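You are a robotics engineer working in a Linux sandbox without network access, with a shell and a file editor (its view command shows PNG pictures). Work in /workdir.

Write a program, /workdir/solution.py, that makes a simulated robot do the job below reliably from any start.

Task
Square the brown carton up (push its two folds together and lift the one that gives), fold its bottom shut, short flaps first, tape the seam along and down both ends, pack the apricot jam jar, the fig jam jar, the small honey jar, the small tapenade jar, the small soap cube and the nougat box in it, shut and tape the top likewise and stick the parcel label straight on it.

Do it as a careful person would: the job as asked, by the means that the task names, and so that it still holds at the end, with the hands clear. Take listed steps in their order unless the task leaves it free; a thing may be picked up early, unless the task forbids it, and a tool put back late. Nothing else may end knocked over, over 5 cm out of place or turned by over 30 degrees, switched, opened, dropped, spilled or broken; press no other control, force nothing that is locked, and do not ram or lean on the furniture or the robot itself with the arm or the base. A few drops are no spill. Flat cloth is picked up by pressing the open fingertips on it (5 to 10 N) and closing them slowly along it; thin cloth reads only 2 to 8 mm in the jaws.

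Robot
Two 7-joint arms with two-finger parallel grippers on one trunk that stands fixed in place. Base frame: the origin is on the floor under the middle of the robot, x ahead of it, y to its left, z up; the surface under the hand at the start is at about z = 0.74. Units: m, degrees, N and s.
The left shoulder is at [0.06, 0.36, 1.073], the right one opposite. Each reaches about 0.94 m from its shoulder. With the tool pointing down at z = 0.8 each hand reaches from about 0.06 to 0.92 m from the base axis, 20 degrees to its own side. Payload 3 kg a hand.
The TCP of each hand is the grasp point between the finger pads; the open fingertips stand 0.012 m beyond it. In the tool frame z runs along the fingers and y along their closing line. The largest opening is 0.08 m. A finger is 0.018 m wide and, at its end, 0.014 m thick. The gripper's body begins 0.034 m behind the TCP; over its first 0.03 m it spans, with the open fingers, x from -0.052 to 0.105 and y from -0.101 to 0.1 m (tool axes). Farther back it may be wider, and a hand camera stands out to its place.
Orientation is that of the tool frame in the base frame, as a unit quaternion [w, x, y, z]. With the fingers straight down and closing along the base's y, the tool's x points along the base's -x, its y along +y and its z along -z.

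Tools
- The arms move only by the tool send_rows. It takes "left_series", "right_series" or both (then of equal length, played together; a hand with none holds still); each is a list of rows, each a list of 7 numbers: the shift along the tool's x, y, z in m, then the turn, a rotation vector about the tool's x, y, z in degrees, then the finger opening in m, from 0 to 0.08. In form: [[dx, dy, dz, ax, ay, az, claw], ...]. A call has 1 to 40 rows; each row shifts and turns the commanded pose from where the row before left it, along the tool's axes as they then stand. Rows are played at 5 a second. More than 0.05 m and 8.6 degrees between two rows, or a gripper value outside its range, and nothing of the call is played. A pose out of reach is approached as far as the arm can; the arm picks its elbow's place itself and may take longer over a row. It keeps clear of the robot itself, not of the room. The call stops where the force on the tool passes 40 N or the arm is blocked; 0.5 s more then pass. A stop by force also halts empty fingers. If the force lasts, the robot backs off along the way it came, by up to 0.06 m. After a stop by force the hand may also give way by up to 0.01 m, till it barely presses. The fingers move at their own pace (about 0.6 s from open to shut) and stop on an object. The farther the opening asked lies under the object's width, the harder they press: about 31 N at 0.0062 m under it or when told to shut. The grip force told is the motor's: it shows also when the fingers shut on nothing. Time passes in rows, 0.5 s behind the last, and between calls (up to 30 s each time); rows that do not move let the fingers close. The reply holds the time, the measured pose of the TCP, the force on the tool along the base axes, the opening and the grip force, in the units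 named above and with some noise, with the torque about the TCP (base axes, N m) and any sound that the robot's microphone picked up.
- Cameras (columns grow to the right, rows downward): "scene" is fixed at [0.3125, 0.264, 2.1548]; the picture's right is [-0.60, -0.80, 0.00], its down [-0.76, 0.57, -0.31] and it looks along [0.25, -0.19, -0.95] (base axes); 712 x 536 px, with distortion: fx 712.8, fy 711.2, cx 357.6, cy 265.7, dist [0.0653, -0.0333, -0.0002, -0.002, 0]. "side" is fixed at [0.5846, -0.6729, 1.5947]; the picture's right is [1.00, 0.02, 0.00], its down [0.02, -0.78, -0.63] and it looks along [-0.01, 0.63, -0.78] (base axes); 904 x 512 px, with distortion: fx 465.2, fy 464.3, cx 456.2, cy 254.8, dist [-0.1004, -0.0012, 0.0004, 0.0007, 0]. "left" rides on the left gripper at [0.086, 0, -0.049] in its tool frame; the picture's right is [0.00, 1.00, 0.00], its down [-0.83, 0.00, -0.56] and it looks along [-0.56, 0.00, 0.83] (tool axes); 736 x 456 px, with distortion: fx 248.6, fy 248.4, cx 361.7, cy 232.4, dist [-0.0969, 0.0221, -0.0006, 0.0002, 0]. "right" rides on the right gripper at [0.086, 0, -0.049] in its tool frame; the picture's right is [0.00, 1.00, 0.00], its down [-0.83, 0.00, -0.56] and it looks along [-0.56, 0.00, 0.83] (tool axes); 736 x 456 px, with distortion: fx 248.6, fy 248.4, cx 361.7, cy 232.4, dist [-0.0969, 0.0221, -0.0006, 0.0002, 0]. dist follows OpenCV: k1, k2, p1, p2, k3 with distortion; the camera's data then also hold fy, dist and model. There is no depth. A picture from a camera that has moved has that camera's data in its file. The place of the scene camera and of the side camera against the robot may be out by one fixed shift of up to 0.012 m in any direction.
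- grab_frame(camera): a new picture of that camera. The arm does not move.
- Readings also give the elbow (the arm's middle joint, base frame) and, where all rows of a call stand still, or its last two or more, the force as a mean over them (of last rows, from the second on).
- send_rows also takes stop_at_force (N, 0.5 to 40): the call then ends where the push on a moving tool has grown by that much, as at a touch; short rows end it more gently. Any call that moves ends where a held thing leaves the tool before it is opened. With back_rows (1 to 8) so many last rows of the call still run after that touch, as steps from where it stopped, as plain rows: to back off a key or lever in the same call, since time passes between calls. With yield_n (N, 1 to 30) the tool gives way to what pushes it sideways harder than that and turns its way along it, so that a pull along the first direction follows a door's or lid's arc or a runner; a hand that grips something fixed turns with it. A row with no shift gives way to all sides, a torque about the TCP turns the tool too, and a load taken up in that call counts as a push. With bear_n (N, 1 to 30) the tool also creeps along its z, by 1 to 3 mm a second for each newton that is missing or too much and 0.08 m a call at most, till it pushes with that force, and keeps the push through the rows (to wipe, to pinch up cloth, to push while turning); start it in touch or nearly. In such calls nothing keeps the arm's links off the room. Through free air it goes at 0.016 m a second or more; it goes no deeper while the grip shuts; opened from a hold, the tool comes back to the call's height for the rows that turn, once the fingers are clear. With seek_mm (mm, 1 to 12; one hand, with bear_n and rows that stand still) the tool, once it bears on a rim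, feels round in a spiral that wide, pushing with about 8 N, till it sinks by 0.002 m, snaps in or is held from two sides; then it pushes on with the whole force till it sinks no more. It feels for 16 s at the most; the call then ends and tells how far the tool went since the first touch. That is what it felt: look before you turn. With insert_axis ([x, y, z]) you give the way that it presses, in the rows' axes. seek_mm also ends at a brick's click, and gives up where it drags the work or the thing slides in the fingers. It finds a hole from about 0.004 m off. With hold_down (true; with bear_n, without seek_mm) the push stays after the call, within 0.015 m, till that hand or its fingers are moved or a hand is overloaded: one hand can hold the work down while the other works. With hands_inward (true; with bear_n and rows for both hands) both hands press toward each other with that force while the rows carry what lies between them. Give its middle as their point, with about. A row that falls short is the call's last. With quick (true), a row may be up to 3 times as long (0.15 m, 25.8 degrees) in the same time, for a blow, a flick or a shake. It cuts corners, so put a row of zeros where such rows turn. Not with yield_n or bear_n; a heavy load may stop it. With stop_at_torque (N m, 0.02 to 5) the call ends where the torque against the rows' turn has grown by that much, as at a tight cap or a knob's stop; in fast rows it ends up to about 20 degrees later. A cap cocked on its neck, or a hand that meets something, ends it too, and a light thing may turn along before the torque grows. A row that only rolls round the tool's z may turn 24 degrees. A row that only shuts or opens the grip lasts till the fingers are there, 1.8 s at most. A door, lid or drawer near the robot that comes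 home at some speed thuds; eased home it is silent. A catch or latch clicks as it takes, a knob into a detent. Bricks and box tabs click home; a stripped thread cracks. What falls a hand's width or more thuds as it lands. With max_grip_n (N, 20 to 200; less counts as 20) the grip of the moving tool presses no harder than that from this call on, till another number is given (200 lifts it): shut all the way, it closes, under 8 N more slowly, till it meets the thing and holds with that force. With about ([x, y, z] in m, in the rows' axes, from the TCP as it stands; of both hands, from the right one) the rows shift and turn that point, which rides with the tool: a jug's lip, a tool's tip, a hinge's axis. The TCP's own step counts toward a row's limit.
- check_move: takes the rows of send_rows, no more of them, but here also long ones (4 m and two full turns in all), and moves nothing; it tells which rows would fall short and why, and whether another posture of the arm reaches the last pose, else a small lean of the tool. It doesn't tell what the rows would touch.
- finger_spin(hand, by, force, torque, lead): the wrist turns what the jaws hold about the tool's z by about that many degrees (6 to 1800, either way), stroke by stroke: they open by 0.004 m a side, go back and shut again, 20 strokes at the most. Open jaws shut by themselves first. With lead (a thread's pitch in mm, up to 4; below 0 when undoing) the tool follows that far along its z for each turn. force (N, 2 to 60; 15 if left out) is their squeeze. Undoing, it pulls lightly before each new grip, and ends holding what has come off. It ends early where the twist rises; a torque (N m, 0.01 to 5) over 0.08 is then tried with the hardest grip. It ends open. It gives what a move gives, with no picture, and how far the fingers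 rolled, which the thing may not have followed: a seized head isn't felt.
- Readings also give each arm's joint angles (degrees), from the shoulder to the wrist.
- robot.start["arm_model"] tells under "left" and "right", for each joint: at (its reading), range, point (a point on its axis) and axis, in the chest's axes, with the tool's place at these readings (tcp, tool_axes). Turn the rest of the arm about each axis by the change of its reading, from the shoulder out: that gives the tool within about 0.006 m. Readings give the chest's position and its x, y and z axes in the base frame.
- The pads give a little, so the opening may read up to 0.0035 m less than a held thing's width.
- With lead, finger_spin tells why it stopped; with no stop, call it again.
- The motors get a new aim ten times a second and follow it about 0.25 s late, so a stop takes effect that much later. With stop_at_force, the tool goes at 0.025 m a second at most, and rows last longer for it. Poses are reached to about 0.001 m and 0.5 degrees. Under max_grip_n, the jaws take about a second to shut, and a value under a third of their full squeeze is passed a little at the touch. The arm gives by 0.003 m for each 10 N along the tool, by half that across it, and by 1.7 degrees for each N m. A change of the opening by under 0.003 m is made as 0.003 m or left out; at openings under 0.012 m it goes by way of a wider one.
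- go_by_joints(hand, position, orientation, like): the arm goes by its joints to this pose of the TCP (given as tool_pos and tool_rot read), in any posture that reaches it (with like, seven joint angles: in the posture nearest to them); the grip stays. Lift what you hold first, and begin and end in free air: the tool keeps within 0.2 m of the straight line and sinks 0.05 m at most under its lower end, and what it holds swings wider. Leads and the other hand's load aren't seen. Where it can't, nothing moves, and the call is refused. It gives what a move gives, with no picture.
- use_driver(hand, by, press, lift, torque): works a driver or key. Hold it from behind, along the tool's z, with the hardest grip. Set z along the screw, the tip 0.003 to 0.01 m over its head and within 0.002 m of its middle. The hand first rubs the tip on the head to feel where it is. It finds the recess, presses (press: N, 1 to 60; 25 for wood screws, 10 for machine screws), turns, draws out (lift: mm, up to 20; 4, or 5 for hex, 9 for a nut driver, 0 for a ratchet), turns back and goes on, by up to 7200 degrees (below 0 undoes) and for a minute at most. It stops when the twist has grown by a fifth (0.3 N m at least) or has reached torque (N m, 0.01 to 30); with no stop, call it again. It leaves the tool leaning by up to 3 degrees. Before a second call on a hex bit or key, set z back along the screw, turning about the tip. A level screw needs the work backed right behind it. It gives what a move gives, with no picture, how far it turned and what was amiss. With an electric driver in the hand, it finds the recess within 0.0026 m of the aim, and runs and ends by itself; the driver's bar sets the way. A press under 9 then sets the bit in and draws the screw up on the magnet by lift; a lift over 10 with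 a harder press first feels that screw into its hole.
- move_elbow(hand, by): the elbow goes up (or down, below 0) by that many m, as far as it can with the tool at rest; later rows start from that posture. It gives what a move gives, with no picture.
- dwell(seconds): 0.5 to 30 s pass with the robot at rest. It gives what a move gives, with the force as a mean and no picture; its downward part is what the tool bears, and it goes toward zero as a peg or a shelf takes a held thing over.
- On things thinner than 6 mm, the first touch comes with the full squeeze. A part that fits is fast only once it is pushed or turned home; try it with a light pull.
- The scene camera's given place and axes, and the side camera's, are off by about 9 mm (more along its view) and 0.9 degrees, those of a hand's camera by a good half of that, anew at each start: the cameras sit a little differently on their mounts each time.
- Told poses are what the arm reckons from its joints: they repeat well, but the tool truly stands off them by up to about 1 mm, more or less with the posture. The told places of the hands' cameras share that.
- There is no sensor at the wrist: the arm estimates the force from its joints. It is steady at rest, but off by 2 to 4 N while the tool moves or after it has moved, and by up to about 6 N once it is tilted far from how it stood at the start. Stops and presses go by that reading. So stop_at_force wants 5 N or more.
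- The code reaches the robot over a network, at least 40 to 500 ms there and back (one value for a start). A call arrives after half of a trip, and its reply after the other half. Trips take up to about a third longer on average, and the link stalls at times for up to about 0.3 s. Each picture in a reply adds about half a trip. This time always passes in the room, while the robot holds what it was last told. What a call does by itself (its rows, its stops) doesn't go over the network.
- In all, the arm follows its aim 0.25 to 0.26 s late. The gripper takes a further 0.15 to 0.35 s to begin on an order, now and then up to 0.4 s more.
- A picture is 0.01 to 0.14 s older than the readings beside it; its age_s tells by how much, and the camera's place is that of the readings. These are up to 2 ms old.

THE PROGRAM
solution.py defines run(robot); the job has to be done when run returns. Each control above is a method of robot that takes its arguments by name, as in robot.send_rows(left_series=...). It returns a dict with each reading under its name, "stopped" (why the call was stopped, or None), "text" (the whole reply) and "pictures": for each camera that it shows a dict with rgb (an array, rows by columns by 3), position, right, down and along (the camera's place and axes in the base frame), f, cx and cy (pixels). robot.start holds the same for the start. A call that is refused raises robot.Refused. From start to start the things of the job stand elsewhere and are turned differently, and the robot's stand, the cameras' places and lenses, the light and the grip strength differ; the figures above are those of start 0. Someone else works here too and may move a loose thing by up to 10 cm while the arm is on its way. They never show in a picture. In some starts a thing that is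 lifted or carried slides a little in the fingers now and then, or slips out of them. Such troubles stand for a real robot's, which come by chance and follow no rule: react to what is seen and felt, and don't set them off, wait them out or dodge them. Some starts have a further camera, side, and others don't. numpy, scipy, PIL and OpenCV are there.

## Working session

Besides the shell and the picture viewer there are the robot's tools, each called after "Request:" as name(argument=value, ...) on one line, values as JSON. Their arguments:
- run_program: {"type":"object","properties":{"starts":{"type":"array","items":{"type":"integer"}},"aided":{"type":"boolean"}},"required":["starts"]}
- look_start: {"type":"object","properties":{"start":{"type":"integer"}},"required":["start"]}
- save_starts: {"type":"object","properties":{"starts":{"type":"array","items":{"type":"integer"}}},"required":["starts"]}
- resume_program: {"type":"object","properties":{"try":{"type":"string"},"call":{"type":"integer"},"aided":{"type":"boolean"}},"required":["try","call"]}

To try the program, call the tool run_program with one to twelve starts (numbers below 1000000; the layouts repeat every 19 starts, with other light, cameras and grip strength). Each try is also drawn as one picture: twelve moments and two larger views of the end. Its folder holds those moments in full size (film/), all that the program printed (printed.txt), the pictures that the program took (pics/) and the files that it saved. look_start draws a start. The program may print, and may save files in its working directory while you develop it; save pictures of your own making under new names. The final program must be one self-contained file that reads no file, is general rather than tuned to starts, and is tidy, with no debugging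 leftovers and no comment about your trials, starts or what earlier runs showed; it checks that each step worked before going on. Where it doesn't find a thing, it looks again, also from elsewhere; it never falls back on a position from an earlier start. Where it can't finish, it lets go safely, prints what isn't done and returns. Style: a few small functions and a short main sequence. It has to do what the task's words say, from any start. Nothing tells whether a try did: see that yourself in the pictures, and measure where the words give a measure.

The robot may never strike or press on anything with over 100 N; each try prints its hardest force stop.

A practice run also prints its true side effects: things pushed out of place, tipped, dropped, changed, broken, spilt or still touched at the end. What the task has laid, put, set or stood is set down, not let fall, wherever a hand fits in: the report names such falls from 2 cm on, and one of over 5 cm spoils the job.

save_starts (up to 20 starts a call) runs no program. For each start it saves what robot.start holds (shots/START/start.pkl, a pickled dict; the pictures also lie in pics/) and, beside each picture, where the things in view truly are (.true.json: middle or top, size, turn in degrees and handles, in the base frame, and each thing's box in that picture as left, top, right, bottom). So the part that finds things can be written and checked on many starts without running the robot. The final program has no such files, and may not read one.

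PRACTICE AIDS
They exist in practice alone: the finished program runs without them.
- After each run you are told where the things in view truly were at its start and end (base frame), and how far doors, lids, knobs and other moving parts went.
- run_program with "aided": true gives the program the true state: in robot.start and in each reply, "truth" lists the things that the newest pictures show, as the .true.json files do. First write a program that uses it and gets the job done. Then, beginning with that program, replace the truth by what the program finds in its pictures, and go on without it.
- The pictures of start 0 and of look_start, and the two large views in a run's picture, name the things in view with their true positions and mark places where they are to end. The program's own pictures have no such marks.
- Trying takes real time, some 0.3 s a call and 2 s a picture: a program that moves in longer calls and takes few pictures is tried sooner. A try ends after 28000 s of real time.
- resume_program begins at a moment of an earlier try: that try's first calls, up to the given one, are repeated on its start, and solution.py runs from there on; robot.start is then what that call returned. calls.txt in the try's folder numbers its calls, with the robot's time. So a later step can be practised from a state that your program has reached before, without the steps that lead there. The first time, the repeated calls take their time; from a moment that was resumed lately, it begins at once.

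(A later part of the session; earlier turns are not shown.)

```bash
cd /workdir && cat src/d_job.py && cat src/y_dev.py && cat e.py
```

```text
# ---------------------------------------------------------------- looking

TRIES = 3
SURVEY = ((0.45, 0.28, 1.08, 0, 0), (0.58, 0.36, 1.0, 60, 0), (0.6, 0.42, 0.98, 60, 34),     # x, y, z, yaw, tilt
          (0.66, 0.3, 0.98, 0, 34), (0.58, 0.24, 1.0, -60, 0), (0.52, 0.36, 0.98, 0, 0), (0.58, 0.16, 1.04, 0, 0))
VIEWPOINTS = ((0.65, 0.28), (0.65, 0.5), (0.8, 0.35), (0.52, 0.35), (0.65, 0.1))


def calibrate(arms):
    """Looks over the table from several poses to learn how the cameras sit on the hands."""
    pictures = {h: [] for h in HANDS}
    arms.home()
    for x, y, z, yaw, tilt in SURVEY:
        arms.move({h: (vec(x, 0, z) + y * s, turn(Z, yaw * s[1]) @ lean(-X, -tilt, -1)) for h, s in SIDES.items()})
        for hand in HANDS:
            pictures[hand].append(arms.view(hand).picture)
    arms.errors, arms.views = {h: mount_error(pictures[h]) for h in HANDS}, {}


def first_match(view, shapes, guess, spans):
    """Merit, number and pose of the first of the shapes that matches clearly, else of the best one."""
    found = []
    for number, shape in enumerate(shapes):
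        pose, merit = fit([view], shape, guess, spans)
        found.append((merit, number, pose))
        if merit > CLEAR:
            break
    return max(found)


def find(arms, hand, name, shapes, spin, last=None):
    """Looks for a thing from above where it last was, else from elsewhere; returns its pose and its shape's number."""
    spots = [vec(x, y * SIDES[hand][1], 0) for x, y in VIEWPOINTS]
    for spot in spots if last is None else [last, *spots]:
        enough = CLEAR
        for _ in range(2):
            over = vec(min(spot[0] - 0.03, 0.74), spot[1], 0.98)
            if np.linalg.norm(arms.aim[hand][0] - over) > 0.001:
                with suppress(Failed):
                    arms.go(hand, over, down(), 0.08)
            merit, number, pose = first_match(arms.view(hand), shapes, spot, (0.2, 0.2, spin))
            if merit > enough and (last is None or np.linalg.norm((pose - spot)[:2]) < 0.05):
                return vec(*pose[:2], (pose[2] + 180) % 360 - 180), number
            if merit < FAIR:
                break
            spot, enough = pose, FAIR if merit > CLEAR else CLEAR
    raise Failed(f'the {name} is nowhere to be seen')


def find_good(arms, good, last=None):
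    return find(arms, 'left', good.name, [good_shape(good, TRAY)], 0 if good.slot[0] else 45, last)[0]


def find_gun(arms, last=None):
    """The gun's pose, and how it rests."""
    shapes = [gun_shape(1), gun_shape(-1), standing_gun_shape(1), standing_gun_shape(-1)]
    pose, number = find(arms, 'right', 'tape gun', shapes, 180, last)
    return pose, ('roll up', 'plate up', 'on edge', 'on edge')[number]


def find_label(arms, last=None):
    return find(arms, 'right', 'label', [label_shape(FEEDER, 'slate')], 90, last)[0]


def see_carton(arms, *guesses, hands=HANDS):
    """Looks at the carton; returns the guess that fits best, moved to where the carton is."""
    top = max(guess.shape.lines[..., 2].max() for guess in guesses)
    for back, aside in ((0.04, 0.2), (0.1, 0.26), (-0.03, 0.17)):
        arms.park({h: vec(guesses[0].x - back, guesses[0].y, max(top + 0.17, 1.04)) + aside * SIDES[h] for h in hands})
        fits = [(*fit([arms.view(h) for h in hands], guess.shape, vec(*guess[:3]),
                      (0.14, 0.25, 180) if guess.form == 'flat' else (0.11, 0.11, 40)), guess) for guess in guesses]
        pose, merit, guess = max(fits, key=lambda found: found[1])
        if merit > FAIR:
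            return Box(*pose, *guess[3:])
    raise Failed('the carton is not to be seen in the form that it should have')


def is_taped(arms, box):
    """Whether tape lies on both sides of the seam, all along it, and down both end walls."""
    def tape_at(hand, points):
        return arms.view(hand).read('orange', arms.view(hand).pixels(np.array([points]))) > 0.05

    seam = [box.at(along, across) for along in np.linspace(-0.09, 0.09, 7) for across in (-0.01, 0.01)]
    along_seam = np.mean(tape_at('left', seam) | tape_at('right', seam)) > 0.9
    arms.move({'left': (box.at(-0.18, 0.2, 0.16), down(-25)), 'right': (box.at(0.15, -0.17, 0.14), down(110))})
    down_ends = [tape_at(hand, [box.at(end, across, -depth) for across in (-0.01, 0, 0.01) for depth in (0.01, 0.02, 0.03)]).mean()
                 for hand, end in zip(HANDS, (-HALF_LONG, HALF_LONG))]
    note('tape', along_seam, down_ends)  #D
    return along_seam and min(down_ends) > 0.6


def is_packed(arms, box, good):
    arms.go('left', box.at(-0.01, 0, 0.16), down(), 0.08)
    slot = vec(*box.at(0.066 * good.slot[0], 0.033 * good.slot[1])[:2], box.yaw)
    return fit([arms.view('left')], good_shape(good, TABLE + 0.006), slot, (0.02, 0.02, 0 if good.slot[0] else 25))[1] > FAIR


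# ---------------------------------------------------------------- the job

class Job:
    """The steps of the job, each of which is checked and, if need be, done again."""

    def __init__(self, arms):
        self.arms, self.box, self.goods, self.gun, self.label, self.line = arms, None, {}, None, None, 0.0

    def advance(self, goal, act, *details):
        """Acts on the carton till it is seen to be like `goal`."""
        for _ in range(TRIES):
            box, halfway = self.box, []
            with self.arms.trying():
                act(self.arms, box, *details or [goal])
            if details:
                halfway = [box._replace(form=form) for form in set(product(*zip(box.form, goal.form)))]
            self.box = see_carton(self.arms, *dict.fromkeys([goal, box, *halfway]))
            if self.box[3:] == goal[3:] and abs(self.box.yaw - goal.yaw) < 30:
                return
        raise Failed('the carton does not take the form that it should')

    def bend(self, form, act, *details):
        self.advance(self.box._replace(form=form), act, *details)

    def look_round(self):
        calibrate(self.arms)
        self.goods = {good: find_good(self.arms, good) for good in GOODS}
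        self.gun, self.label = find_gun(self.arms)[0], find_label(self.arms)
        self.box = see_carton(self.arms, Box(0.62, 0, -90, 'flat'))

    def square_up(self):
        gun = placed([(0.035, 0.0075, 0.048), (-0.06, -0.017, 0.02), (-0.12, -0.017, 0.02)], self.gun)[0]
        things, flat = np.vstack([gun, *((x, y, 0.06) for x, y, _ in self.goods.values())]), self.box
        self.line = np.clip(free_place(vec(0.585, -0.02), (0.115, 0.14), 0, things, [0.585])[1], -0.08, 0.045)
        room = free_place(vec(*flat[:2]), (0.205, 0.118), flat.yaw, things, np.linspace(0.56, 0.73 - 0.17 * abs(cos(flat.yaw)), 8))
        if np.linalg.norm(room - flat[:2]) > 0.012:         # the hands need room at its folds
            self.advance(Box(*room, *flat[2:]), drag_flat)
        x, y = free_place(vec(0.57, (self.box.y - 0.01) / 2), (0.205, 0.118), -90, things, [0.57])
        self.advance(Box(x, y - 0.02, 0, 'tube'), square_up)

    def fold_bottom(self):
        self.advance(Box(0.6, self.line, 90, UPRIGHT, ON_FLAPS), stand_up)
        self.bend((53, 53, 0, 0), bend_short, 112)
        self.advance(self.box._replace(x=0.61, y=self.line, yaw=0), swing_round)
        self.bend((53, 53, -27, -27), bend_long, -58, (5, 5))

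    def turn_over(self):
        self.advance(Box(0.57, self.line, 0, 'on end'), tip_over)
        self.advance(Box(0.57, self.line, 0, UPRIGHT, ON_BOTTOM), stand_up)
        self.bend((0, 0, -76, -65), bend_long, (-148, -125), (0, 5))
        self.bend((-50, -50, -76, -65), bend_short, -100)

    def pack(self, good):
        self.arms.home('right')
        for _ in range(TRIES):
            at = self.goods[good] = find_good(self.arms, good, self.goods[good])
            with self.arms.trying('left'):
                take_good(self.arms, good, at)
                put_good(self.arms, self.box, good)
            if is_packed(self.arms, self.box, good):
                return
            self.box = see_carton(self.arms, self.box, hands=['left'])
        raise Failed(f'the {good.name} does not get into the carton')

    def fold_top(self):
        self.box = see_carton(self.arms, self.box)
        self.bend((57, 57, -76, -65), bend_short, 116)
        self.bend((57, 57, -27, -27), bend_long, 0, (35, 35))

    def take_gun(self):
        """Takes the gun by its handle; where the hand finds no room to get down, it first moves the gun a little."""
        for _ in range(TRIES + 1):
            self.gun = find_gun(self.arms, self.gun)[0]
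            with self.arms.trying('right'):
                if grip_gun(self.arms, *on_handle(self.gun)) < 0.004:
                    return
                lay_gun(self.arms, self.gun + 0.015 * Y, 0.025)
        raise Failed('the hand does not get hold of the tape gun')

    def restore_gun(self):
        """Sees that the gun lies in its place with its roll up, however it came down."""
        gun = self.gun
        for _ in range(3 * TRIES):
            gun, rest = find_gun(self.arms, gun)
            if rest == 'roll up' and is_near(gun, self.gun, 0.012, 8):
                return
            with self.arms.trying('right'):
                if rest == 'on edge':
                    topple_gun(self.arms, gun)
                elif rest == 'plate up':
                    flip_gun(self.arms, gun, self.gun)
                else:
                    grip_gun(self.arms, *on_handle(gun))
                    lay_gun(self.arms, self.gun, 0.09)
        raise Failed('the tape gun does not get back to its place')

    def shut(self):
        """Folds the long flaps over the short ones, where the left hand keeps them."""
        for _ in range(TRIES):
            with self.arms.trying():
                fold_long_flaps(self.arms, self.box)
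                self.box = see_carton(self.arms, self.box._replace(form=SHUT), hands=['right'])
                return
            self.box = see_carton(self.arms, self.box, self.box._replace(form=AJAR))
        raise Failed('the long flaps do not get shut')

    def seal(self):
        for _ in range(2 * TRIES):
            self.shut()
            self.take_gun()
            with self.arms.trying():
                self.arms.move({'right': gun_rising(self.box, self.gun)}, 0.02, 5)
                run_tape(self.arms, self.box)
                self.arms.move({'right': gun_rising(self.box, self.gun)[::-1]}, 0.02, 5)
                lay_gun(self.arms, self.gun, 0.03)
            self.arms.home('left')
            self.restore_gun()
            self.box = see_carton(self.arms, self.box, self.box._replace(form=AJAR))
            if self.box.form == SHUT and is_taped(self.arms, self.box):
                return self.arms.home()
        raise Failed('the tape does not lie as it should')

    def stick_label(self):
        for _ in range(TRIES):
            self.label = find_label(self.arms, self.label)
            with self.arms.trying():
                lay_label(self.arms, self.box, take_label(self.arms, self.label))
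            self.box = box = see_carton(self.arms, self.box)
            pose, merit = fit([self.arms.view(h) for h in HANDS], label_shape(box.at()[2]), vec(*box[:3]), (0.05, 0.05, 30))
            note('label off', turn(Z, -box.yaw)[:2, :2] @ (pose - box[:3])[:2], pose[2] - box.yaw, merit)  #D
            if merit > CLEAR and abs(pose[2] - box.yaw) < 8:
                return
        raise Failed('the label does not lie straight on the carton')


def is_near(pose, other, distance, degrees):
    return np.linalg.norm((pose - other)[:2]) < distance and abs(pose[2] - other[2]) < degrees


def run(robot):
    job = Job(Arms(robot))
    steps = [('find the things', job.look_round), ('square the carton up', job.square_up),
             ('fold the bottom', job.fold_bottom), ('shut and tape the bottom', job.seal), ('turn the carton over', job.turn_over),
             *((f'pack the {good.name}', partial(job.pack, good)) for good in GOODS),
             ('fold the top', job.fold_top), ('shut and tape the top', job.seal), ('stick the label on', job.stick_label),
             ('take the hands clear', job.arms.home)]
    steps = prepare(job, steps)  #D
    for done, (_, step) in enumerate(steps):
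        try:
            step()
        except Failed as trouble:
            abort(trouble)  #D
            job.arms.let_go()
            print(f'Stopped, as {trouble}. Not done:', '; '.join(text for text, _ in steps[done:]))
            return


# ================= development harness
import builtins, json, sys, time
def print(*a, **k):
    with open('log.txt', 'a') as f: builtins.print(*a, file=f)
np.set_printoptions(precision=4, suppress=True, linewidth=200)
def f0(v, k=1): return ','.join('%.0f' % x for x in np.asarray(v)*k)
K3 = vec(1e3, 1e3, 1)
SKIP = ('call', 'move', 'go', 'shift', 'grip', 'follow', 'view', 'posture', 'home', 'fit', 'tape_at', 'snap', 'note', 'who', 'first_match')
def who():
    f = sys._getframe(2)
    while f.f_code.co_name in SKIP or f.f_code.co_name[0] == '<': f = f.f_back
    return f.f_code.co_name
class Spy:
    def __init__(s, robot): s.r = robot; s.n = CALL0; s.start = robot.start; s.Refused = robot.Refused; s.truth = {}; s.all = {}; s.take(robot.start); s.tag = None
    def take(s, rep):
        if rep.get('truth'): s.truth = {t['name']: t for t in rep['truth']}; s.all.update(s.truth)
    def __getattr__(s, k):
        def call(**kw):
            s.n += 1; w = who(); rep = getattr(s.r, k)(**kw); s.take(rep)
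            if k == 'grab_frame':
                p = rep['pictures'][kw['camera']]
                with open('looks.jsonl', 'a') as f:
                    f.write(json.dumps(dict(tag=s.tag or w, cam=kw['camera'], call=s.n, position=list(map(float, p['position'])), truth=s.truth, err=list(A.errors.get(kw['camera'], [])),
                        pose=[A.pose(h)[0].tolist()+A.pose(h)[1].ravel().tolist()+[A.width(h)] for h in HANDS]))+'\n')
                return rep
            notes = [l.replace('heard: ', '') for l in rep.get('text', '').split('\n') if ': [' not in l and '_width' not in l and '_grasp' not in l and not l.startswith(('clock', 'stop'))]
            hs = [h for h in HANDS if h+'_series' in kw or kw.get('hand') == h]
            print(f'#{s.n} {w}', *[f"|{h[0]} {f0(rep[h+'_tool_pos'],1e3)} e {f0(vec(*rep[h+'_tool_pos'])-A.aim[h][0],1e3)} F {f0(rep[h+'_force'])}" + (f" w {1e3*rep[h+'_width']:.1f}" if rep[h+'_grasp_force'] > 3 else '') for h in hs],
                  '|', state(), *(['NOTE', notes] if notes else []), *(['STOP', rep['stopped'][:90]] if rep.get('stopped') else []))
            return rep
        return call
def state():
    T = A.robot.truth; c = T.get('brown carton', {}); i = T.get('brown carton inside', {}); g = T.get('green tape gun')
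    a = {''.join(w[0] for w in k.split()[2:4]).upper(): t['now'] for k, t in T.items() if 'now' in t and 'carton' in k}
    w = [180-v if k == 'BW' else v for k, v in a.items() if k[1] == 'W']
    return ('th %.0f ' % w[0] if w else '') + ' '.join('%s:%.0f' % kv for kv in sorted(a.items()) if kv[0][1] != 'W' and abs(kv[1]) > 1.5) + (f" in {f0(i['top'],1000)} y{i['yaw']:.0f}" if i else '')
def note(*a): print('   >', *a)
def snap(tag, *cams):
    A.robot.tag = tag
    for c in cams: A.robot.grab_frame(camera=c)
    A.robot.tag = None
def truly(name):
    t = A.robot.truth.get(name) or A.robot.all.get(name)
    return t and f"true {f0(t['centre'],1e3)} y{t['yaw']:.0f} t{t['tilt']:.0f}"
def logged(fn, show):
    def wrapper(*a, **k):
        MERITS.clear(); t = time.process_time()
        try: r = fn(*a, **k)
        except Failed: print('   >', fn.__name__, 'FAILED', MERITS); raise
        print(f'   > {A.robot.n}', fn.__name__, show(r, *a), MERITS[-8:], '%.0fs' % (time.process_time()-t)); return r
    return wrapper
MERITS = []; _fit = fit
def fit(*a):
    r = _fit(*a); MERITS.append(round(float(r[1]), 2)); return r
FULL = {'tape gun': 'green tape gun', 'label': 'parcel label'}
find = logged(find, lambda r, a, h, name, *_: f'{name} {f0(r[0],K3)} n{r[1]} {truly(FULL.get(name, name))}')
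see_carton = logged(see_carton, lambda r, *_: f'{f0(r[:3],K3)} {r.form} | {state()}')
is_packed = logged(is_packed, lambda r, a, b, g: f'{r} {g.name} box {f0(b[:3],K3)} {truly(g.name)}')
def abort(trouble):
    print('FAILED', trouble); snap('abort', 'scene', 'left', 'right')
def lit(v): return np.round(np.asarray(v, float), 5).tolist()
def prepare(job, steps):
    def wrap(i, text, step):
        def go():
            b = job.box
            print(f'== {i} {text} t={A.reading.get("clock")} STATE', dict(step=i, call=A.robot.n, errors={h: lit(e) for h, e in A.errors.items()}, box=b and (*lit(b[:3]), *b[3:]), goods=[lit(p) for p in job.goods.values()],
                  gun=None if job.gun is None else lit(job.gun), label=None if job.label is None else lit(job.label), line=float(job.line)))
            step()
        return text, go
    steps = [wrap(i, *s) for i, s in enumerate(steps)]
    if STATE:
        A.errors = {h: vec(*e) for h, e in STATE['errors'].items()}; job.box = Box(*STATE['box']); job.goods = dict(zip(GOODS, np.array(STATE['goods'])))
        job.gun, job.label, job.line = vec(*STATE['gun']), vec(*STATE['label']), STATE['line']; steps = steps[STATE['step']:]
    return experiment(job, steps)
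_run, _Arms = run, Arms
def Arms(robot):
    global A
    A = _Arms(robot); return A
def run(robot): _run(Spy(robot))
STATE=None
CALL0=0
LABS=[[0.62, -0.454, -9.0], [0.74, -0.507, 3.0], [0.714, -0.402, 3.0], [0.689, -0.509, -2.0], [0.67, -0.513, 1.0], [0.733, -0.415, 2.0], [0.653, -0.568, 17.0], [0.714, -0.51, 0.0], [0.689, -0.404, -7.0], [0.612, -0.463, 7.0], [0.637, -0.414, 8.0], [0.674, -0.517, 12.0], [0.636, -0.512, 7.0], [0.64, -0.364, 14.0], [0.715, -0.356, -17.0], [0.6, -0.363, 4.0], [0.598, -0.456, -10.0], [0.664, -0.419, 15.0], [0.659, -0.562, 6.0]]
def layout():
    c=A.robot.all['parcel label']['centre']; return int(np.argmin([np.hypot(c[0]-l[0],c[1]-l[1]) for l in LABS]))
def inhand(tag):
    snap(tag,'right'); t=A.robot.truth.get('green tape gun'); p,R=A.pose('right')
    if not t: return note(tag,'no truth')
    c,h=(vec(*t['centre'])-p)@R,(vec(*t['handles'][0])-p)@R
    note(tag,'centre',f0(c,1e3),'handle',f0(h,1e3),'droop %.1f'%np.degrees(np.arctan2(c[2]-h[2],h[0]-c[0])),'grip',A.reading['right_grasp_force'],A.width('right'))
def old_rising(box, gun):
    grasp, rot = on_handle(gun)
    spin = Rotation.from_matrix(gun_pose(box, 0, 0, -10)[1] @ rot.T).as_rotvec()
    noses = np.linspace(grasp + rot @ ROLLER + 0.035 * Z, (0.66, min(gun[1], box.y - 0.19), TABLE + 0.07), 7)
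    rots = Rotation.from_rotvec(np.linspace(0 * spin, spin, 7)).as_matrix() @ rot
    return [(nose - r @ ROLLER, r) for nose, r in zip(noses, rots)]
def experiment(job, steps):
    arms=job.arms; k=layout()
    def flaps():
        if k in (0,8): job.bend=lambda form,act,*d,b=job.bend: b((53,53,-27,0),act,(-58,-26),(5,5)) if act is bend_long else b(form,act,*d)
    def guns():
        arms.home(); home=find_gun(arms)[0]; box=Box(0.61,home[1]+0.27,0,SHUT,ON_FLAPS)
        for name,path,opt,tilt in (('old',old_rising,{},0),('new',gun_rising,{},0),('new200',gun_rising,dict(max_grip_n=200),0),('tilt8',gun_rising,{},8),('tilt12',gun_rising,{},12),('tilt16',gun_rising,{},16)):
            print('==',name); job.gun=gun=find_gun(arms,home)[0]; grasp,rot=on_handle(gun); T=turn(Y,-tilt); rot=rot@T
            with arms.trying('right'):
                arms.move({'right':[(grasp+0.1*Z,rot,0.055),(grasp+0.03*Z,)]}); arms.go('right',grasp,step=0.003,stop_at_force=8)
                note('short',arms.aim['right'][0][2]-grasp[2]); arms.grip('right',0.0,**opt); inhand(name+'_grip')
                p=[(a,b@T) for a,b in path(box,gun)]
                arms.move({'right':p},0.02,5); inhand(name+'_up')
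                arms.move({'right':p[::-1]},0.02,5); inhand(name+'_back')
                arms.go('right',grasp,step=0.004,stop_at_force=8); arms.grip('right',0.05); arms.shift('right',0.1*Z)
            job.gun=home; job.restore_gun()
    return [('flaps',flaps)]+steps[:3]+[('shut',job.shut)] if k in (0,1,8,11) else [('guns',guns)]
```

```bash
cd /workdir && for s in 59 61 67 62; do ./L 063_start$s "" 170 | grep -av "find tape gun"; done
```

```text
runs/063_start59 17:17:00
== old
 > short .0
 > old_grip centre -50,17,-0 handle 44,0,-0 droop .1 grip 21.1 .022
 > old_up centre -48,17,13 handle 42,-0,-10 droop 14.3 grip 21.0 .022
 > old_back centre -49,18,9 handle 43,1,-8 droop 10.7 grip 21.3 .022
== new
 > short .0
 > new_grip centre -49,17,-0 handle 44,-0,-1 droop .2 grip 21.0 .022
 > new_up centre -48,18,10 handle 42,1,-10 droop 12.4 grip 21.1 .022
 > new_back centre -49,17,8 handle 43,0,-7 droop 8.6 grip 20.7 .022
== new200
 > short .0
 > new200_grip centre -49,17,-1 handle 44,0,-1 droop .0 grip 21.5 .022
 > new200_up centre -49,18,10 handle 43,-0,-10 droop 12.5 grip 20.7 .022
 > new200_back centre -50,17,7 handle 43,-1,-7 droop 8.6 grip 20.6 .022
== tilt8
 > short .0
 > tilt8_grip centre -49,17,5 handle 44,0,-8 droop 7.9 grip 20.8 .022
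 > tilt8_up centre -47,17,14 handle 41,-0,-15 droop 18.5 grip 21.0 .022
 > tilt8_back centre -48,17,12 handle 42,-0,-15 droop 16.6 grip 21.3 .022
== tilt12
 > short .0
 > tilt12_grip centre -49,17,9 handle 42,1,-10 droop 12.1 grip 20.9 .022
 > tilt12_up centre -47,17,15 handle 41,0,-16 droop 19.5 grip 20.8 .022
 > tilt12_back centre -47,17,16 handle 41,-0,-16 droop 20.1 grip 20.9 .022
== tilt16
 > short .0
 > tilt16_grip centre -48,17,13 handle 42,-0,-13 droop 15.9 grip 21.4 .022
 > tilt16_up centre -47,18,15 handle 41,1,-16 droop 19.2 grip 21.3 .022
 > tilt16_back centre -47,18,17 handle 40,0,-16 droop 20.3 grip 20.5 .022
runs/063_start61 17:17:00
== old
 > short .0
 > old_grip centre -50,17,-0 handle 43,-1,-0 droop .1 grip 20.2 .022
 > old_up centre -49,18,10 handle 42,1,-11 droop 12.8 grip 20.0 .022
 > old_back centre -50,17,9 handle 42,-0,-9 droop 10.7 grip 19.6 .022
== new
 > short .0
 > new_grip centre -50,17,0 handle 44,-0,0 droop .0 grip 19.7 .022
 > new_up centre -49,17,10 handle 43,0,-9 droop 11.7 grip 19.3 .022
 > new_back centre -49,17,8 handle 43,0,-6 droop 8.8 grip 19.6 .022
#27 guns |r 625,-353,770 e 1,-0,1 F 1,-0,-1 w 22.0 | th 2 in 610,47,813 y-119 STOP stopped in row 8 (right hand): the force on the tool changed by as much as was asked; t
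== new200
 > short .0
 > new200_grip centre -50,17,0 handle 44,-0,0 droop -.1 grip 19.5 .022
 > new200_up centre -49,17,10 handle 43,-0,-9 droop 11.4 grip 20.2 .022
 > new200_back centre -50,17,9 handle 43,-1,-6 droop 9.2 grip 19.3 .022
== tilt8
 > short .0
 > tilt8_grip centre -49,17,6 handle 43,-0,-7 droop 7.9 grip 20.1 .022
 > tilt8_up centre -46,17,16 handle 42,0,-15 droop 19.8 grip 20.0 .022
 > tilt8_back centre -48,17,14 handle 41,0,-13 droop 16.4 grip 19.8 .022
== tilt12
 > short .0
 > tilt12_grip centre -49,17,9 handle 43,-0,-10 droop 12.0 grip 19.6 .022
 > tilt12_up centre -47,18,16 handle 41,1,-16 droop 20.0 grip 20.8 .022
 > tilt12_back centre -47,17,17 handle 40,-1,-15 droop 20.3 grip 20.1 .022
== tilt16
 > short .0
 > tilt16_grip centre -49,18,12 handle 41,-1,-13 droop 15.7 grip 20.2 .022
 > tilt16_up centre -48,17,16 handle 40,-1,-16 droop 19.6 grip 19.3 .022
 > tilt16_back centre -48,16,16 handle 40,-0,-16 droop 20.2 grip 20.5 .022
runs/063_start67 17:17:00
== old
 > short .0
 > old_grip centre -39,17,0 handle 55,-0,0 droop .0 grip 21.0 .0221
 > old_up centre -39,18,7 handle 53,-0,-9 droop 9.9 grip 20.6 .0221
 > old_back centre -38,17,8 handle 53,0,-10 droop 11.1 grip 20.4 .0221
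== new
 > short .0
 > new_grip centre -39,18,0 handle 55,0,0 droop .0 grip 20.8 .0221
 > new_up centre -38,18,6 handle 55,0,-8 droop 8.5 grip 21.2 .0221
 > new_back centre -38,17,7 handle 55,0,-9 droop 9.4 grip 21.0 .0221
== new200
 > short .0
 > new200_grip centre -38,18,0 handle 55,-0,-0 droop .1 grip 20.8 .0221
 > new200_up centre -50,17,21 handle 41,1,0 droop 13.1 grip 21.2 .0221
 > new200_back centre -52,18,15 handle 41,-0,6 droop 5.5 grip 21.0 .0221
#40 guns |r 571,-233,780 e -0,0,11 F -0,-0,-1 w 22.1 | th 2 in 566,94,813 y-99 STOP stopped in row 7 (right hand): the force on the tool changed by as much as was asked; 
== tilt8
 > short .0
 > tilt8_grip centre -38,17,5 handle 54,0,-9 droop 8.2 grip 20.6 .0221
 > tilt8_up centre -38,17,9 handle 53,1,-14 droop 14.2 grip 20.5 .0221
 > tilt8_back centre -38,17,11 handle 52,0,-17 droop 17.2 grip 21.5 .0221
== tilt12
 > short .0
 > tilt12_grip centre -38,17,8 handle 54,0,-11 droop 12.1 grip 20.8 .0221
 > tilt12_up centre -37,17,12 handle 52,-1,-17 droop 18.4 grip 21.6 .0221
 > tilt12_back centre -36,17,12 handle 53,-0,-17 droop 18.5 grip 20.9 .0221
== tilt16
 > short .0
 > tilt16_grip centre -37,17,11 handle 53,0,-15 droop 16.0 grip 20.9 .0221
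 > tilt16_up centre -37,18,12 handle 52,0,-16 droop 17.7 grip 20.9 .0221
 > tilt16_back centre -36,18,11 handle 53,0,-17 droop 17.4 grip 21.1 .0221
runs/063_start62 17:17:00
== old
 > short .0
 > old_grip centre -50,17,-0 handle 44,-0,0 droop -.1 grip 44.5 .0218
 > old_up centre -51,17,-1 handle 43,-0,-1 droop .0 grip 43.7 .0218
 > old_back centre -50,17,-0 handle 43,0,0 droop -.5 grip 44.4 .0218
== new
 > short .0
 > new_grip centre -50,17,-0 handle 44,-1,-0 droop .1 grip 44.0 .0218
 > new_up centre -51,17,-1 handle 43,0,-1 droop -.1 grip 43.5 .0218
 > new_back centre -50,16,0 handle 44,-0,0 droop .1 grip 44.6 .0218
== new200
 > short .0
 > new200_grip centre -49,17,-1 handle 43,-0,-1 droop .0 grip 43.9 .0218
 > new200_up centre -51,17,-1 handle 44,-0,-1 droop -.0 grip 43.9 .0218
 > new200_back centre -49,17,-0 handle 44,-0,-1 droop .2 grip 44.4 .0218
== tilt8
 > short .0
 > tilt8_grip centre -49,18,5 handle 43,-0,-7 droop 7.7 grip 43.9 .0218
 > tilt8_up centre -50,17,4 handle 43,0,-8 droop 7.9 grip 44.6 .0218
 > tilt8_back centre -49,16,5 handle 44,-0,-7 droop 7.5 grip 44.3 .0218
== tilt12
 > short .0
 > tilt12_grip centre -48,17,9 handle 43,-0,-10 droop 12.0 grip 44.3 .0218
 > tilt12_up centre -50,17,9 handle 41,0,-11 droop 12.5 grip 44.0 .0218
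 > tilt12_back centre -48,17,10 handle 43,-0,-10 droop 12.0 grip 44.3 .0218
== tilt16
 > short .0
 > tilt16_grip centre -48,17,12 handle 42,-0,-13 droop 15.8 grip 44.1 .0218
 > tilt16_up centre -48,17,12 handle 42,0,-14 droop 16.0 grip 44.0 .0218
 > tilt16_back centre -48,17,12 handle 42,-1,-13 droop 15.7 grip 43.6 .0218
```

```bash
cd /workdir && ./L 063_start58 "open_tube|slide|let_go" 220; ./L 062_start58 "open_tube|slide" 220 | head -40
```

```text
runs/063_start58 17:17:00
== 0 find the things t=0.0
 > 24 find apricot jam jar 776,273,0 n0 true 778,273,774 y-89 t0 [.71] 0s
 > 24 find fig jam jar 777,191,0 n0 true 779,191,774 y-89 t0 [.7] 0s
 > 26 find small honey jar 862,274,0 n0 true 863,274,774 y-89 t0 [.47,.82] 1s
 > 30 find small tapenade jar 861,191,0 n0 true 864,192,774 y-89 t0 [.52,.78] 1s
 > 32 find small soap cube 690,272,0 n0 true 693,272,767 y-89 t0 [.85] 0s
 > 32 find nougat box 693,190,0 n0 true 694,190,765 y-89 t0 [.81] 0s
 > 34 find tape gun 666,-318,2 n0 true 665,-318,769 y1 t0 [.91] 4s
 > 36 find label 740,-507,3 n0 true 740,-506,815 y-87 t0 [.48,.93] 2s
 > 39 see_carton 639,-84,-71 flat | th 2 in 576,-32,813 y-71 [.58] 5s
== 1 square the carton up t=51.9
 > 46 see_carton 556,-64,-71 flat | th 2 in 493,-11,813 y-71 [.58,.58] 10s
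#47 slide_flat |l 507,80,777 e 1,-0,-0 F 1,0,1 |r 606,-209,778 e -1,-0,0 F 2,-0,0 | th 2 in 493,-11,813 y-71
#48 slide_flat |l 499,104,754 e -0,2,-1 F 1,6,2 |r 614,-232,755 e 0,-2,-0 F 2,-6,-1 | th 2 in 493,-11,813 y-71
#49 slide_flat |l 571,110,754 e 1,1,-1 F -0,4,2 |r 569,-245,755 e -1,-2,-0 F 3,-5,1 | th 2 in 528,3,813 y-90
#50 open_tube |l 571,111,771 e 1,7,-2 F 0,17,-0 |r 570,-245,773 e -0,-8,-1 F -0,-19,-0 | th 15 in 529,-4,822 y-90
#51 open_tube |l 571,110,754 e 1,3,-1 F 2,7,1 |r 570,-216,838 e -0,-3,0 F 0,-9,3 | th 38 in 528,2,813 y-90
#52 open_tube |l 570,77,754 e 0,74,0 F 2,2,2 |r 570,-251,837 e -0,56,-14 F 1,-5,2 | th 36 in 528,-31,814 y-90 STOP stopped in row 5 (left hand): the force on the tool passed its limit at 40 N (the readings
Trouble: stopped in row 5 (left hand): the force on the tool passed its limit at 40 N (the readings are from after the stop); the commanded pose is now the measured one
#53 let_go |l 570,78,754 e 0,1,-0 F 2,3,2 | th 36 in 528,-30,814 y-90
#54 let_go |l 570,71,883 e -0,1,-1 F 1,2,-1 | th 51 in 528,-58,885 y-90
#55 let_go |r 569,-250,838 e -1,0,1 F 2,-2,1 | th 13 in 496,-15,813 y-87
#56 let_go |r 570,-237,966 e -0,-0,1 F 1,0,-1 | th 13 in 496,-15,813 y-87
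 > see_carton FAILED [.17,.35,.14,.32,.18,.32]
FAILED the carton is not to be seen in the form that it should have
#69 let_go |l 600,83,1054 e 1,-0,-1 F 1,0,0 | th 13 in 496,-15,813 y-87
#70 let_go |l 600,84,1184 e -0,0,-1 F 1,1,1 | th 13 in 496,-15,813 y-87
#71 let_go |r 601,-257,1056 e 0,0,0 F 0,-1,-0 | th 13 in 496,-15,813 y-87
#72 let_go |r 600,-257,1186 e -0,-0,-0 F -0,-0,-1 | th 13 in 496,-15,813 y-87
Stopped,as the carton is not to be seen in the form that it should have. Not done: square the carton up; fold the bottom; shut
runs/062_start58 17:17:00
== 0 find the things t=0.0
 > 24 find apricot jam jar 776,272,0 n0 true 778,273,774 y-89 t0 [.71] 0s
 > 24 find fig jam jar 776,191,0 n0 true 779,191,774 y-89 t0 [.69] 0s
 > 26 find small honey jar 862,273,0 n0 true 863,274,774 y-89 t0 [.44,.83] 0s
 > 30 find small tapenade jar 861,190,0 n0 true 864,192,774 y-89 t0 [.48,.78] 1s
 > 32 find small soap cube 690,272,0 n0 true 693,272,767 y-89 t0 [.85] 0s
 > 32 find nougat box 693,190,1 n0 true 694,190,765 y-89 t0 [.82] 0s
 > 34 find tape gun 665,-317,3 n0 true 665,-318,769 y1 t0 [.89] 4s
 > 36 find label 740,-507,3 n0 true 740,-506,815 y-87 t0 [.5,.94] 2s
 > 39 see_carton 638,-84,-71 flat | th 2 in 576,-32,813 y-71 [.6] 5s
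== 1 square the carton up t=53.9
 > 46 see_carton 555,-64,-71 flat | th 2 in 492,-11,813 y-71 [.59,.59] 10s
#47 slide_flat |l 506,80,777 e 1,-1,-0 F 3,0,-1 |r 605,-209,779 e 0,-1,1 F 1,-0,1 | th 2 in 492,-11,813 y-71
#48 slide_flat |l 498,102,755 e -0,0,-0 F 0,5,0 |r 613,-232,756 e 0,-2,0 F 2,-5,0 | th 2 in 493,-12,813 y-71
#49 slide_flat |l 570,108,755 e 0,-0,-1 F 0,5,4 |r 570,-246,756 e -0,-2,0 F 2,-6,2 | th 2 in 528,2,813 y-90
#50 open_tube |l 572,110,771 e 2,7,-2 F 1,18,1 |r 570,-245,772 e 0,-8,-1 F 0,-19,2 | th 14 in 529,-4,822 y-90
#51 open_tube |l 571,109,754 e 1,2,-0 F 2,8,3 |r 570,-216,839 e -0,-3,1 F 2,-8,3 | th 38 in 528,1,813 y-90
#52 open_tube |l 571,6,753 e 1,2,-0 F 1,11,2 |r 570,-309,853 e -0,-2,2 F 1,-5,3 | th 45 in 528,-104,813 y-90
#53 open_tube |l 571,7,756 e 1,2,-1 F 1,6,-2 |r 570,-290,869 e 0,-3,2 F 0,-8,7 | th 57 in 528,-107,816 y-90
#54 open_tube |l 571,48,757 e 1,4,0 F 2,12,1 |r 570,-184,893 e 0,0,9 F 1,-6,20 | th 100 in 528,-103,813 y-90
#55 open_tube |l 570,184,956 e 0,-0,-1 F 1,-1,1 | th 102 in 527,-103,813 y-90
#56 open_tube |r 569,-106,846 e -1,-0,0 F 2,-1,0 | th 134 in 527,-87,813 y-90
#57 open_tube | th 134 in 527,-87,813 y-90
#58 open_tube |r 569,-236,885 e -1,-0,0 F 2,1,0 | th 90 in 527,-87,813 y-90
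#59 open_tube |r 570,-256,965 e -0,-1,-0 F 0,0,-2 | th 90 in 527,-87,813 y-90
 > 63 see_carton 569,-88,0 tube | th 90 in 527,-87,813 y-90 [.51,.28] 6s
== 2 fold the bottom t=136.4
 > 75 see_carton 598,-25,90 (0,0,0,0) | th 85 in 598,-18,900 y-90 [.41,.23] 2s
 > 81 see_carton 598,-26,91 (53,53,0,0) | th 90 LB:54 RB:54 in 599,-25,900 y-90 [.52,.45,.48,.49] 3s
 > 90 see_carton 613,-28,-2 (53,53,0,0) | th 87 LB:54 RB:54 in 617,-30,900 y-180 [.47,.18] 2s
 > 97 see_carton 612,-30,-4 (53,53,-27,0) | th 88 BB:-9 FB:-27 LB:54 RB:54 in 615,-30,900 y178 [.49,.43] 2s
== 3 shut and tape the bottom t=226.9
 > flap force 1.6 .8
Trouble: the long flap is not under the fingers
 > 107 see_carton 606,9,-1 (53,53,-27,0) | th 88 BB:3 FB:-27 LB:54 RB:57 in 609,8,900 y180 [.5,.4] 2s
 > flap force 7.0 1.1
#112 fold_long_flaps |l 569,154,962 e 4,9,18 F 0,3,5 | th 90 BB:6 FB:-32 LB:57 RB:65 in 621,30,906 y-177 STOP stopped in row 27 (left hand): the force on the tool passed its limit at 40 N (the reading
Trouble: stopped in row 27 (left hand): the force on the tool passed its limit at 40 N (the readings are from after the stop); the commanded pose is now the measured one
 > 119 see_carton 622,37,1 (53,53,-27,0) | th 90 BB:6 FB:-27 LB:57 RB:65 in 623,38,899 y-179 [.49,.44] 2s
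```

```bash
cd /workdir && cat src/b_eye.py
```

```text
# ---------------------------------------------------------------- cameras

# logarithms of red over green, green over blue, and green
COLOURS = {'white': (0.05, 0.04, 5.2), 'black': (0.1, 0.03, 3.6), 'steel': (0.08, 0.05, 4.9), 'slate': (-0.02, -0.06, 4.0),
           'green': (-0.5, 0.38, 4.5), 'olive': (0.03, 0.58, 4.65), 'purple': (0.44, -0.4, 3.9),
           'orange': (0.58, 1.0, 4.45), 'yellow': (0.25, 1.0, 4.85)}


class View:
    """A picture with its camera, whose place on its mount is put right by `error` (shift, turn)."""

    def __init__(self, picture, error=np.zeros(6)):
        told = Rotation.from_matrix(np.column_stack([picture[k] for k in ('right', 'down', 'along')]))
        self.place = picture['position'] + told.apply(error[:3])
        self.axes = (told * Rotation.from_rotvec(error[3:])).as_matrix()
        self.focus = vec(picture['f'], picture.get('fy', picture['f']))
        self.centre, self.dist = vec(picture['cx'], picture['cy']), vec(*picture.get('dist', [0] * 5))
        self.picture, self.rgb, self.maps = picture, np.asarray(picture['rgb'], np.uint8), {}

    def pixels(self, points):
        local = (points - self.place) @ self.axes
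        depth = np.maximum(local[..., 2], 1e-3)
        x, y = local[..., 0] / depth, local[..., 1] / depth
        k1, k2, p1, p2, k3 = self.dist
        r2 = np.minimum(x * x + y * y, 5)
        scale = 1 + r2 * (k1 + r2 * (k2 + r2 * k3)) + 2 * (p1 * y + p2 * x)
        return (np.stack([x * scale + p2 * r2, y * scale + p1 * r2], -1) * self.focus + self.centre).astype(np.float32)

    def on_table(self, pixels):
        plain = (np.reshape(pixels, (-1, 1, 2)).astype(float) - self.centre) / self.focus
        plain = cv2.undistortPointsIter(plain, np.eye(3), self.dist, None, None, (3, 20, 1e-9))[:, 0]
        rays = np.c_[plain, np.ones(len(plain))] @ self.axes.T
        return self.place + rays * (TABLE - self.place[2]) / rays[:, 2:]

    def feature(self, kind):
        """Per pixel: its likeness to a colour, or for 'edge' the clearness of an edge as a vector at twice its angle."""
        red, green, blue = cv2.split(np.log(cv2.GaussianBlur(self.rgb.astype(np.float32), (0, 0), 0.7) + 12))
        if kind in COLOURS:
            tones = np.dstack([red - green, np.minimum(green - blue, 1), green])
            return np.exp(-(((tones - COLOURS[kind]) / (0.2, 0.3, 0.9)) ** 2).sum(2)).astype(np.float32)
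        gy, gx = np.gradient(np.dstack([0.3 * red + 0.5 * green + 0.2 * blue, 2 * (red - green), green - blue]), axis=(0, 1))
        strength = (gx * gx + gy * gy).sum(2, keepdims=True)
        return np.dstack([(gx * gx - gy * gy).sum(2), (2 * gx * gy).sum(2)]) / (strength + 0.001)

    def read(self, kind, pixels, blur=1):
        if (kind, blur) not in self.maps:
            self.maps[kind, blur] = cv2.GaussianBlur(self.feature(kind), (0, 0), blur)
        return cv2.remap(self.maps[kind, blur], pixels, None, cv2.INTER_LINEAR)


def table_features(view):
    """Features of the picture as seen from straight above: their places, pixels and marks."""
    steps = np.arange(-0.32, 0.32, 0.001)
    grid = np.stack(np.broadcast_arrays(0.64 + steps[:, None], 0.28 * np.sign(view.place[1]) + steps, TABLE), -1)
    plan = cv2.remap(np.ascontiguousarray(view.rgb[..., 1]), view.pixels(grid), None, cv2.INTER_LINEAR)
    points, marks = cv2.SIFT_create(3000, contrastThreshold=0.008, enable_precise_upscale=True).detectAndCompute(plan, None)
    places = grid[0, 0] + 0.001 * np.array([(p.pt[1], p.pt[0], 0) for p in points])
    return places, view.pixels(places), marks


def mount_error(pictures):
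    """The shift and turn of a hand's camera that make its pictures agree with each other."""
    pairs = []
    for (i, a), (j, b) in combinations(enumerate(table_features(View(p)) for p in pictures), 2):
        near = (np.abs(a[0][:, None, :2] - b[0][:, :2]).max(2) < 0.05).astype(np.uint8)
        same = [m[0] for m in cv2.BFMatcher().knnMatch(a[2], b[2], 2, near)
                if len(m) == 2 and m[0].distance < 0.7 * m[1].distance]
        if same:
            pairs.append((i, j, a[1][[m.queryIdx for m in same]], b[1][[m.trainIdx for m in same]]))

    def misses(error):
        views, out = [View(p, error) for p in pictures], [0.1 * error]
        for i, j, a, b in pairs:
            a, b, base = views[i].on_table(a), views[j].on_table(b), views[i].place - views[j].place
            way = base - (a - views[i].place) * base[2] / (TABLE - views[i].place[2])
            way /= np.linalg.norm(way, axis=1, keepdims=True)       # a feature above the table misses only this way
            out.append(np.cross(a - b, way)[:, 2])
        return np.concatenate(out)

    error = np.zeros(6)
    for scale in (0.003, 0.001, 0.0006):
        error = least_squares(misses, error, loss='arctan', f_scale=scale).x
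    return error


# ---------------------------------------------------------------- fitting shapes to pictures

# short strokes along a thing's edges, points of known colour, panels (corner, side, side) that may hide strokes
Shape = namedtuple('Shape', 'lines spots panels', defaults=({}, ()))
CLEAR, FAIR = 0.55, 0.35        # how well a shape has to match: one with colours, one without


def placed(points, poses):
    """The points of a shape at each of the poses (x, y, yaw)."""
    x, y, yaw = np.reshape(poses, (-1, 3)).T[..., None]
    u, v, z = np.reshape(points, (-1, 3)).T
    return np.stack(np.broadcast_arrays(x + u * cos(yaw) - v * sin(yaw), y + u * sin(yaw) + v * cos(yaw), z), -1)


def strokes(*lines):
    """Cuts lines, each given by its corners, into short strokes."""
    out = []
    for corners in lines:
        for a, b in zip(corners, corners[1:]):
            points = np.linspace(a, b, int(np.linalg.norm(b - a) / 0.008) + 2)
            out.append(np.stack([points[:-1], points[1:]], 1))
    return np.vstack(out)


def ring(x, y, z, radius, first=0, last=360):
    return np.array([(x + radius * cos(a), y + radius * sin(a), z) for a in arc(first, last)])


def oblong(half_x, half_y, z):
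    return np.array([(u * half_x, v * half_y, z) for u, v in ((1, 1), (-1, 1), (-1, -1), (1, -1), (1, 1))])


def of_panels(panels):
    return Shape(strokes(*([o, o + a, o + a + b, o + b, o] for o, a, b in panels)), panels=panels)


def in_sight(shape, pose, view):
    """The strokes that none of the shape's panels hides."""
    eye = turn(Z, -pose[2]) @ (view.place - vec(*pose[:2], 0))
    middles, seen = shape.lines.mean(1), np.ones(len(shape.lines), bool)
    for origin, a, b in shape.panels:
        local = np.linalg.inv(np.column_stack([a, b, unit(np.cross(a, b))]))
        near, far = local @ (eye - origin), (middles - origin) @ local.T
        hit = near + (far - near) * near[2] / (near[2] - far[:, 2:] + 1e-9)
        seen &= (far[:, 2] * np.sign(near[2]) > -0.004) | (np.abs(hit[:, :2] - 0.5).max(1) > 0.5)
    return shape.lines[seen]


def clarity(view, lines, poses, blur):
    """How well the picture's edges follow each of the strokes at each of the poses, from -1 to 1."""
    ends = view.pixels(placed(lines, poses))
    u, v = np.moveaxis(ends[:, 1::2] - ends[:, ::2], -1, 0)
    edge = view.read('edge', (ends[:, 1::2] + ends[:, ::2]) / 2, blur)
    return (edge[..., 0] * (v * v - u * u) - edge[..., 1] * 2 * u * v) / (u * u + v * v + 1e-6)


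def fit(views, shape, guess, spans):
    """The pose within `spans` of the guess at which the shape matches the views best, and how well it does."""
    sights = [(view, in_sight(shape, guess, view)) for view in views]

    def merit(poses, blur, skip=1):
        out = []
        for part in np.array_split(poses, len(poses) // 1000 + 1):
            edges = np.hstack([clarity(view, lines[::skip], part, blur) for view, lines in sights]).mean(1)
            colours = [np.mean([view.read(colour, view.pixels(placed(points, part)), blur).mean(1) for view in views], 0)
                       for colour, points in shape.spots.items()]
            out.append(np.prod([np.maximum(edges, 0), *colours], 0) ** (1 / (1 + len(colours))))
        return np.concatenate(out)

    pitch = vec(0.007, 0.007, 0.8 / np.abs(shape.lines[..., :2]).max() ** 0.9)
    poses = guess + np.array(list(product(*(p * np.arange(-(s // p), s // p + 1) for s, p in zip(spans, pitch)))))
    poses = poses[np.argsort(-merit(poses, 4, sum(len(lines) for _, lines in sights) // 120 + 1))[:60]]
    steps = np.array(list(product((0, -1, 1), repeat=3))) * pitch * np.sign(spans)
    for blur, size in ((2.5, 0.5), (1.5, 0.3), (1, 0.15), (1, 0.1), (1, 0.05), (1, 0.03)):
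        around = poses[:, None] + size * steps
        merits = merit(around.reshape(-1, 3), blur).reshape(len(poses), -1)
        order = np.argsort(-merits.max(1))[:len(poses) // 3 + 1]
        poses = around[order, merits[order].argmax(1)]
    return poses[0], merits.max()


# ---------------------------------------------------------------- the shapes of the things

FLAP = 0.07
HALF_LONG, HALF_WIDE = 0.1015, 0.0715      # centre to the middle of a wall
ON_FLAPS, ON_BOTTOM = 0.1665, 0.098        # height of the shut upper face
TRAY, FEEDER = TABLE + 0.005, TABLE + 0.0755
PLATE = ((-0.038, 0.022), (-0.037, -0.032), (0.099, -0.045), (0.14, -0.055), (0.145, -0.046), (0.063, 0.0255), (-0.038, 0.022))

Good = namedtuple('Good', 'name colour width height grip slot')
GOODS = [Good('apricot jam jar', 'orange', 0.041, 0.058, 0.017, (1, -1)),
         Good('fig jam jar', 'purple', 0.041, 0.058, 0.017, (1, 1)),
         Good('small honey jar', 'yellow', 0.041, 0.058, 0.017, (-1, -1)),
         Good('small tapenade jar', 'black', 0.041, 0.058, 0.017, (-1, 1)),
         Good('small soap cube', 'olive', 0.046, 0.045, 0.014, (0, -1)),
         Good('nougat box', 'white', 0.05, 0.04, 0.012, (0, 1))]


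def flat_shape():
    """The upper layer of the flat carton: a short and a long wall with their flaps."""
    panels = []
    for first, width, hinge, z in ((-0.17, 0.14, 0.0445, 0.0085), (-0.03, 0.2, 0.0475, 0.0105)):
        panels.append((vec(first, -hinge, TABLE + z), width * X, 2 * hinge * Y))
        panels += [(vec(first + 0.003, s * hinge, TABLE + z), (width - 0.006) * X, s * FLAP * Y) for s in (-1, 1)]
    return of_panels(panels)


def lying_shape(half_y, half_z, ends):
    """The carton lying open toward the robot, with flaps standing out from these ends."""
    corners, panels = oblong(half_y, half_z, 0)[:, [2, 0, 1]] + (TABLE + half_z) * Z, []
    for a, b in zip(corners, corners[1:]):
        slot = 0.005 * unit(b - a)
        panels.append((a - 0.047 * X, b - a, 0.094 * X))
        panels += [(a + slot + 0.047 * end * X, b - a - 2 * slot, FLAP * end * X) for end in ends]
    return of_panels(panels)


def box_shape(height, angles):
    """The standing carton with its upper flaps (near, far, left, right) at these angles: 0 is upright, 90 shut."""
    corners = oblong(HALF_LONG + 0.001, HALF_WIDE + 0.001, TABLE + 0.001)
    panels = [(a, b - a, (height - 0.003) * Z) for a, b in zip(corners, corners[1:])]
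    for side, angle in zip((-X, X, Y, -Y), angles):
        reach, half, sunk = (HALF_LONG, 0.067, 0.0045) if side[0] else (HALF_WIDE, 0.097, 0.0015)
        edge = half * np.cross(Z, side)
        panels.append((reach * side + (TABLE + height - sunk) * Z - edge, 2 * edge, FLAP * (Z * cos(angle) - side * sin(angle))))
    return of_panels(panels)


def gun_shape(face):
    """The tape gun lying with its roll up (1) or its steel plate up (-1)."""
    top, mirror = TABLE + 0.058, vec(1, face, 1)
    handle = [np.linspace((-0.15, y, TABLE + 0.038), (-0.045, y, TABLE + 0.038), 12) for y in (-0.027, -0.016, -0.005)]
    if face > 0:
        lines = [ring(0.035, 0.009, top - 0.003, r) for r in (0.0365, 0.054)]
        spots = {'green': np.vstack([handle[1], ring(0.035, 0.009, top, 0.028)]), 'orange': ring(0.035, 0.009, top, 0.046)}
    else:
        lines = [np.c_[PLATE, [top] * 7], ring(0.035, 0.009, top - 0.005, 0.054, 20, 160)]
        spots = {'green': handle[1], 'orange': ring(0.035, 0.009, top - 0.005, 0.046, 40, 140),
                 'steel': ring(0.02, -0.007, top, 0.018)}
    return Shape(strokes(*lines, *handle[::2]) * mirror, {colour: points * mirror for colour, points in spots.items()})


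def standing_gun_shape(side):
    """The tape gun standing on an edge, with its plate to the left (1) or to the right (-1) of its nose."""
    rot, lift = turn(Y, -7 if side > 0 else -22) @ turn(X, 90 * side), (TABLE + 0.048) * Z
    handle = [np.linspace((-0.154, 0.009 * side - 0.016, z), (-0.045, 0.009 * side - 0.016, z), 12) for z in (-0.016, 0, 0.016)]
    rims = [ring(0.035, 0.009, z, 0.054, 100 * side - 40, 100 * side + 40) for z in (-0.024, 0.024)]
    plate = np.c_[PLATE[4:] if side > 0 else PLATE[1:4], [-0.0275] * 3]
    tape, nose = vec((0.103, -0.003, 0.024), (0.133, -0.058, 0.024)), vec((0.154, -0.053, -0.024), (0.154, -0.053, 0.024))
    lines = strokes(plate, tape, nose, *rims, np.vstack([handle[0][::-1], handle[2]]))
    return Shape(lines @ rot.T + lift, {'green': handle[1] @ rot.T + lift})


def good_shape(good, floor):
    top, half = floor + good.height, good.width / 2
    if good.slot[0]:
        return Shape(strokes(ring(0, 0, top, half), ring(0, 0, top, 0.016)),
                     {good.colour: ring(0, 0, top, 0.0185), 'white': ring(0, 0, top, 0.012)})
    return Shape(strokes(oblong(half, half, top)), {good.colour: strokes(oblong(half - 0.006, half - 0.006, top))[:, 0]})


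def label_shape(z, ground=None):
    spots = {'white': strokes(oblong(0.053, 0.034, z))[:, 0]}
    if ground:
        spots[ground] = np.array([(x, y, z) for x in (-0.02, 0, 0.02, 0.04) for y in (-0.048, 0.048)])
    return Shape(strokes(oblong(0.057, 0.038, z)), spots)
```

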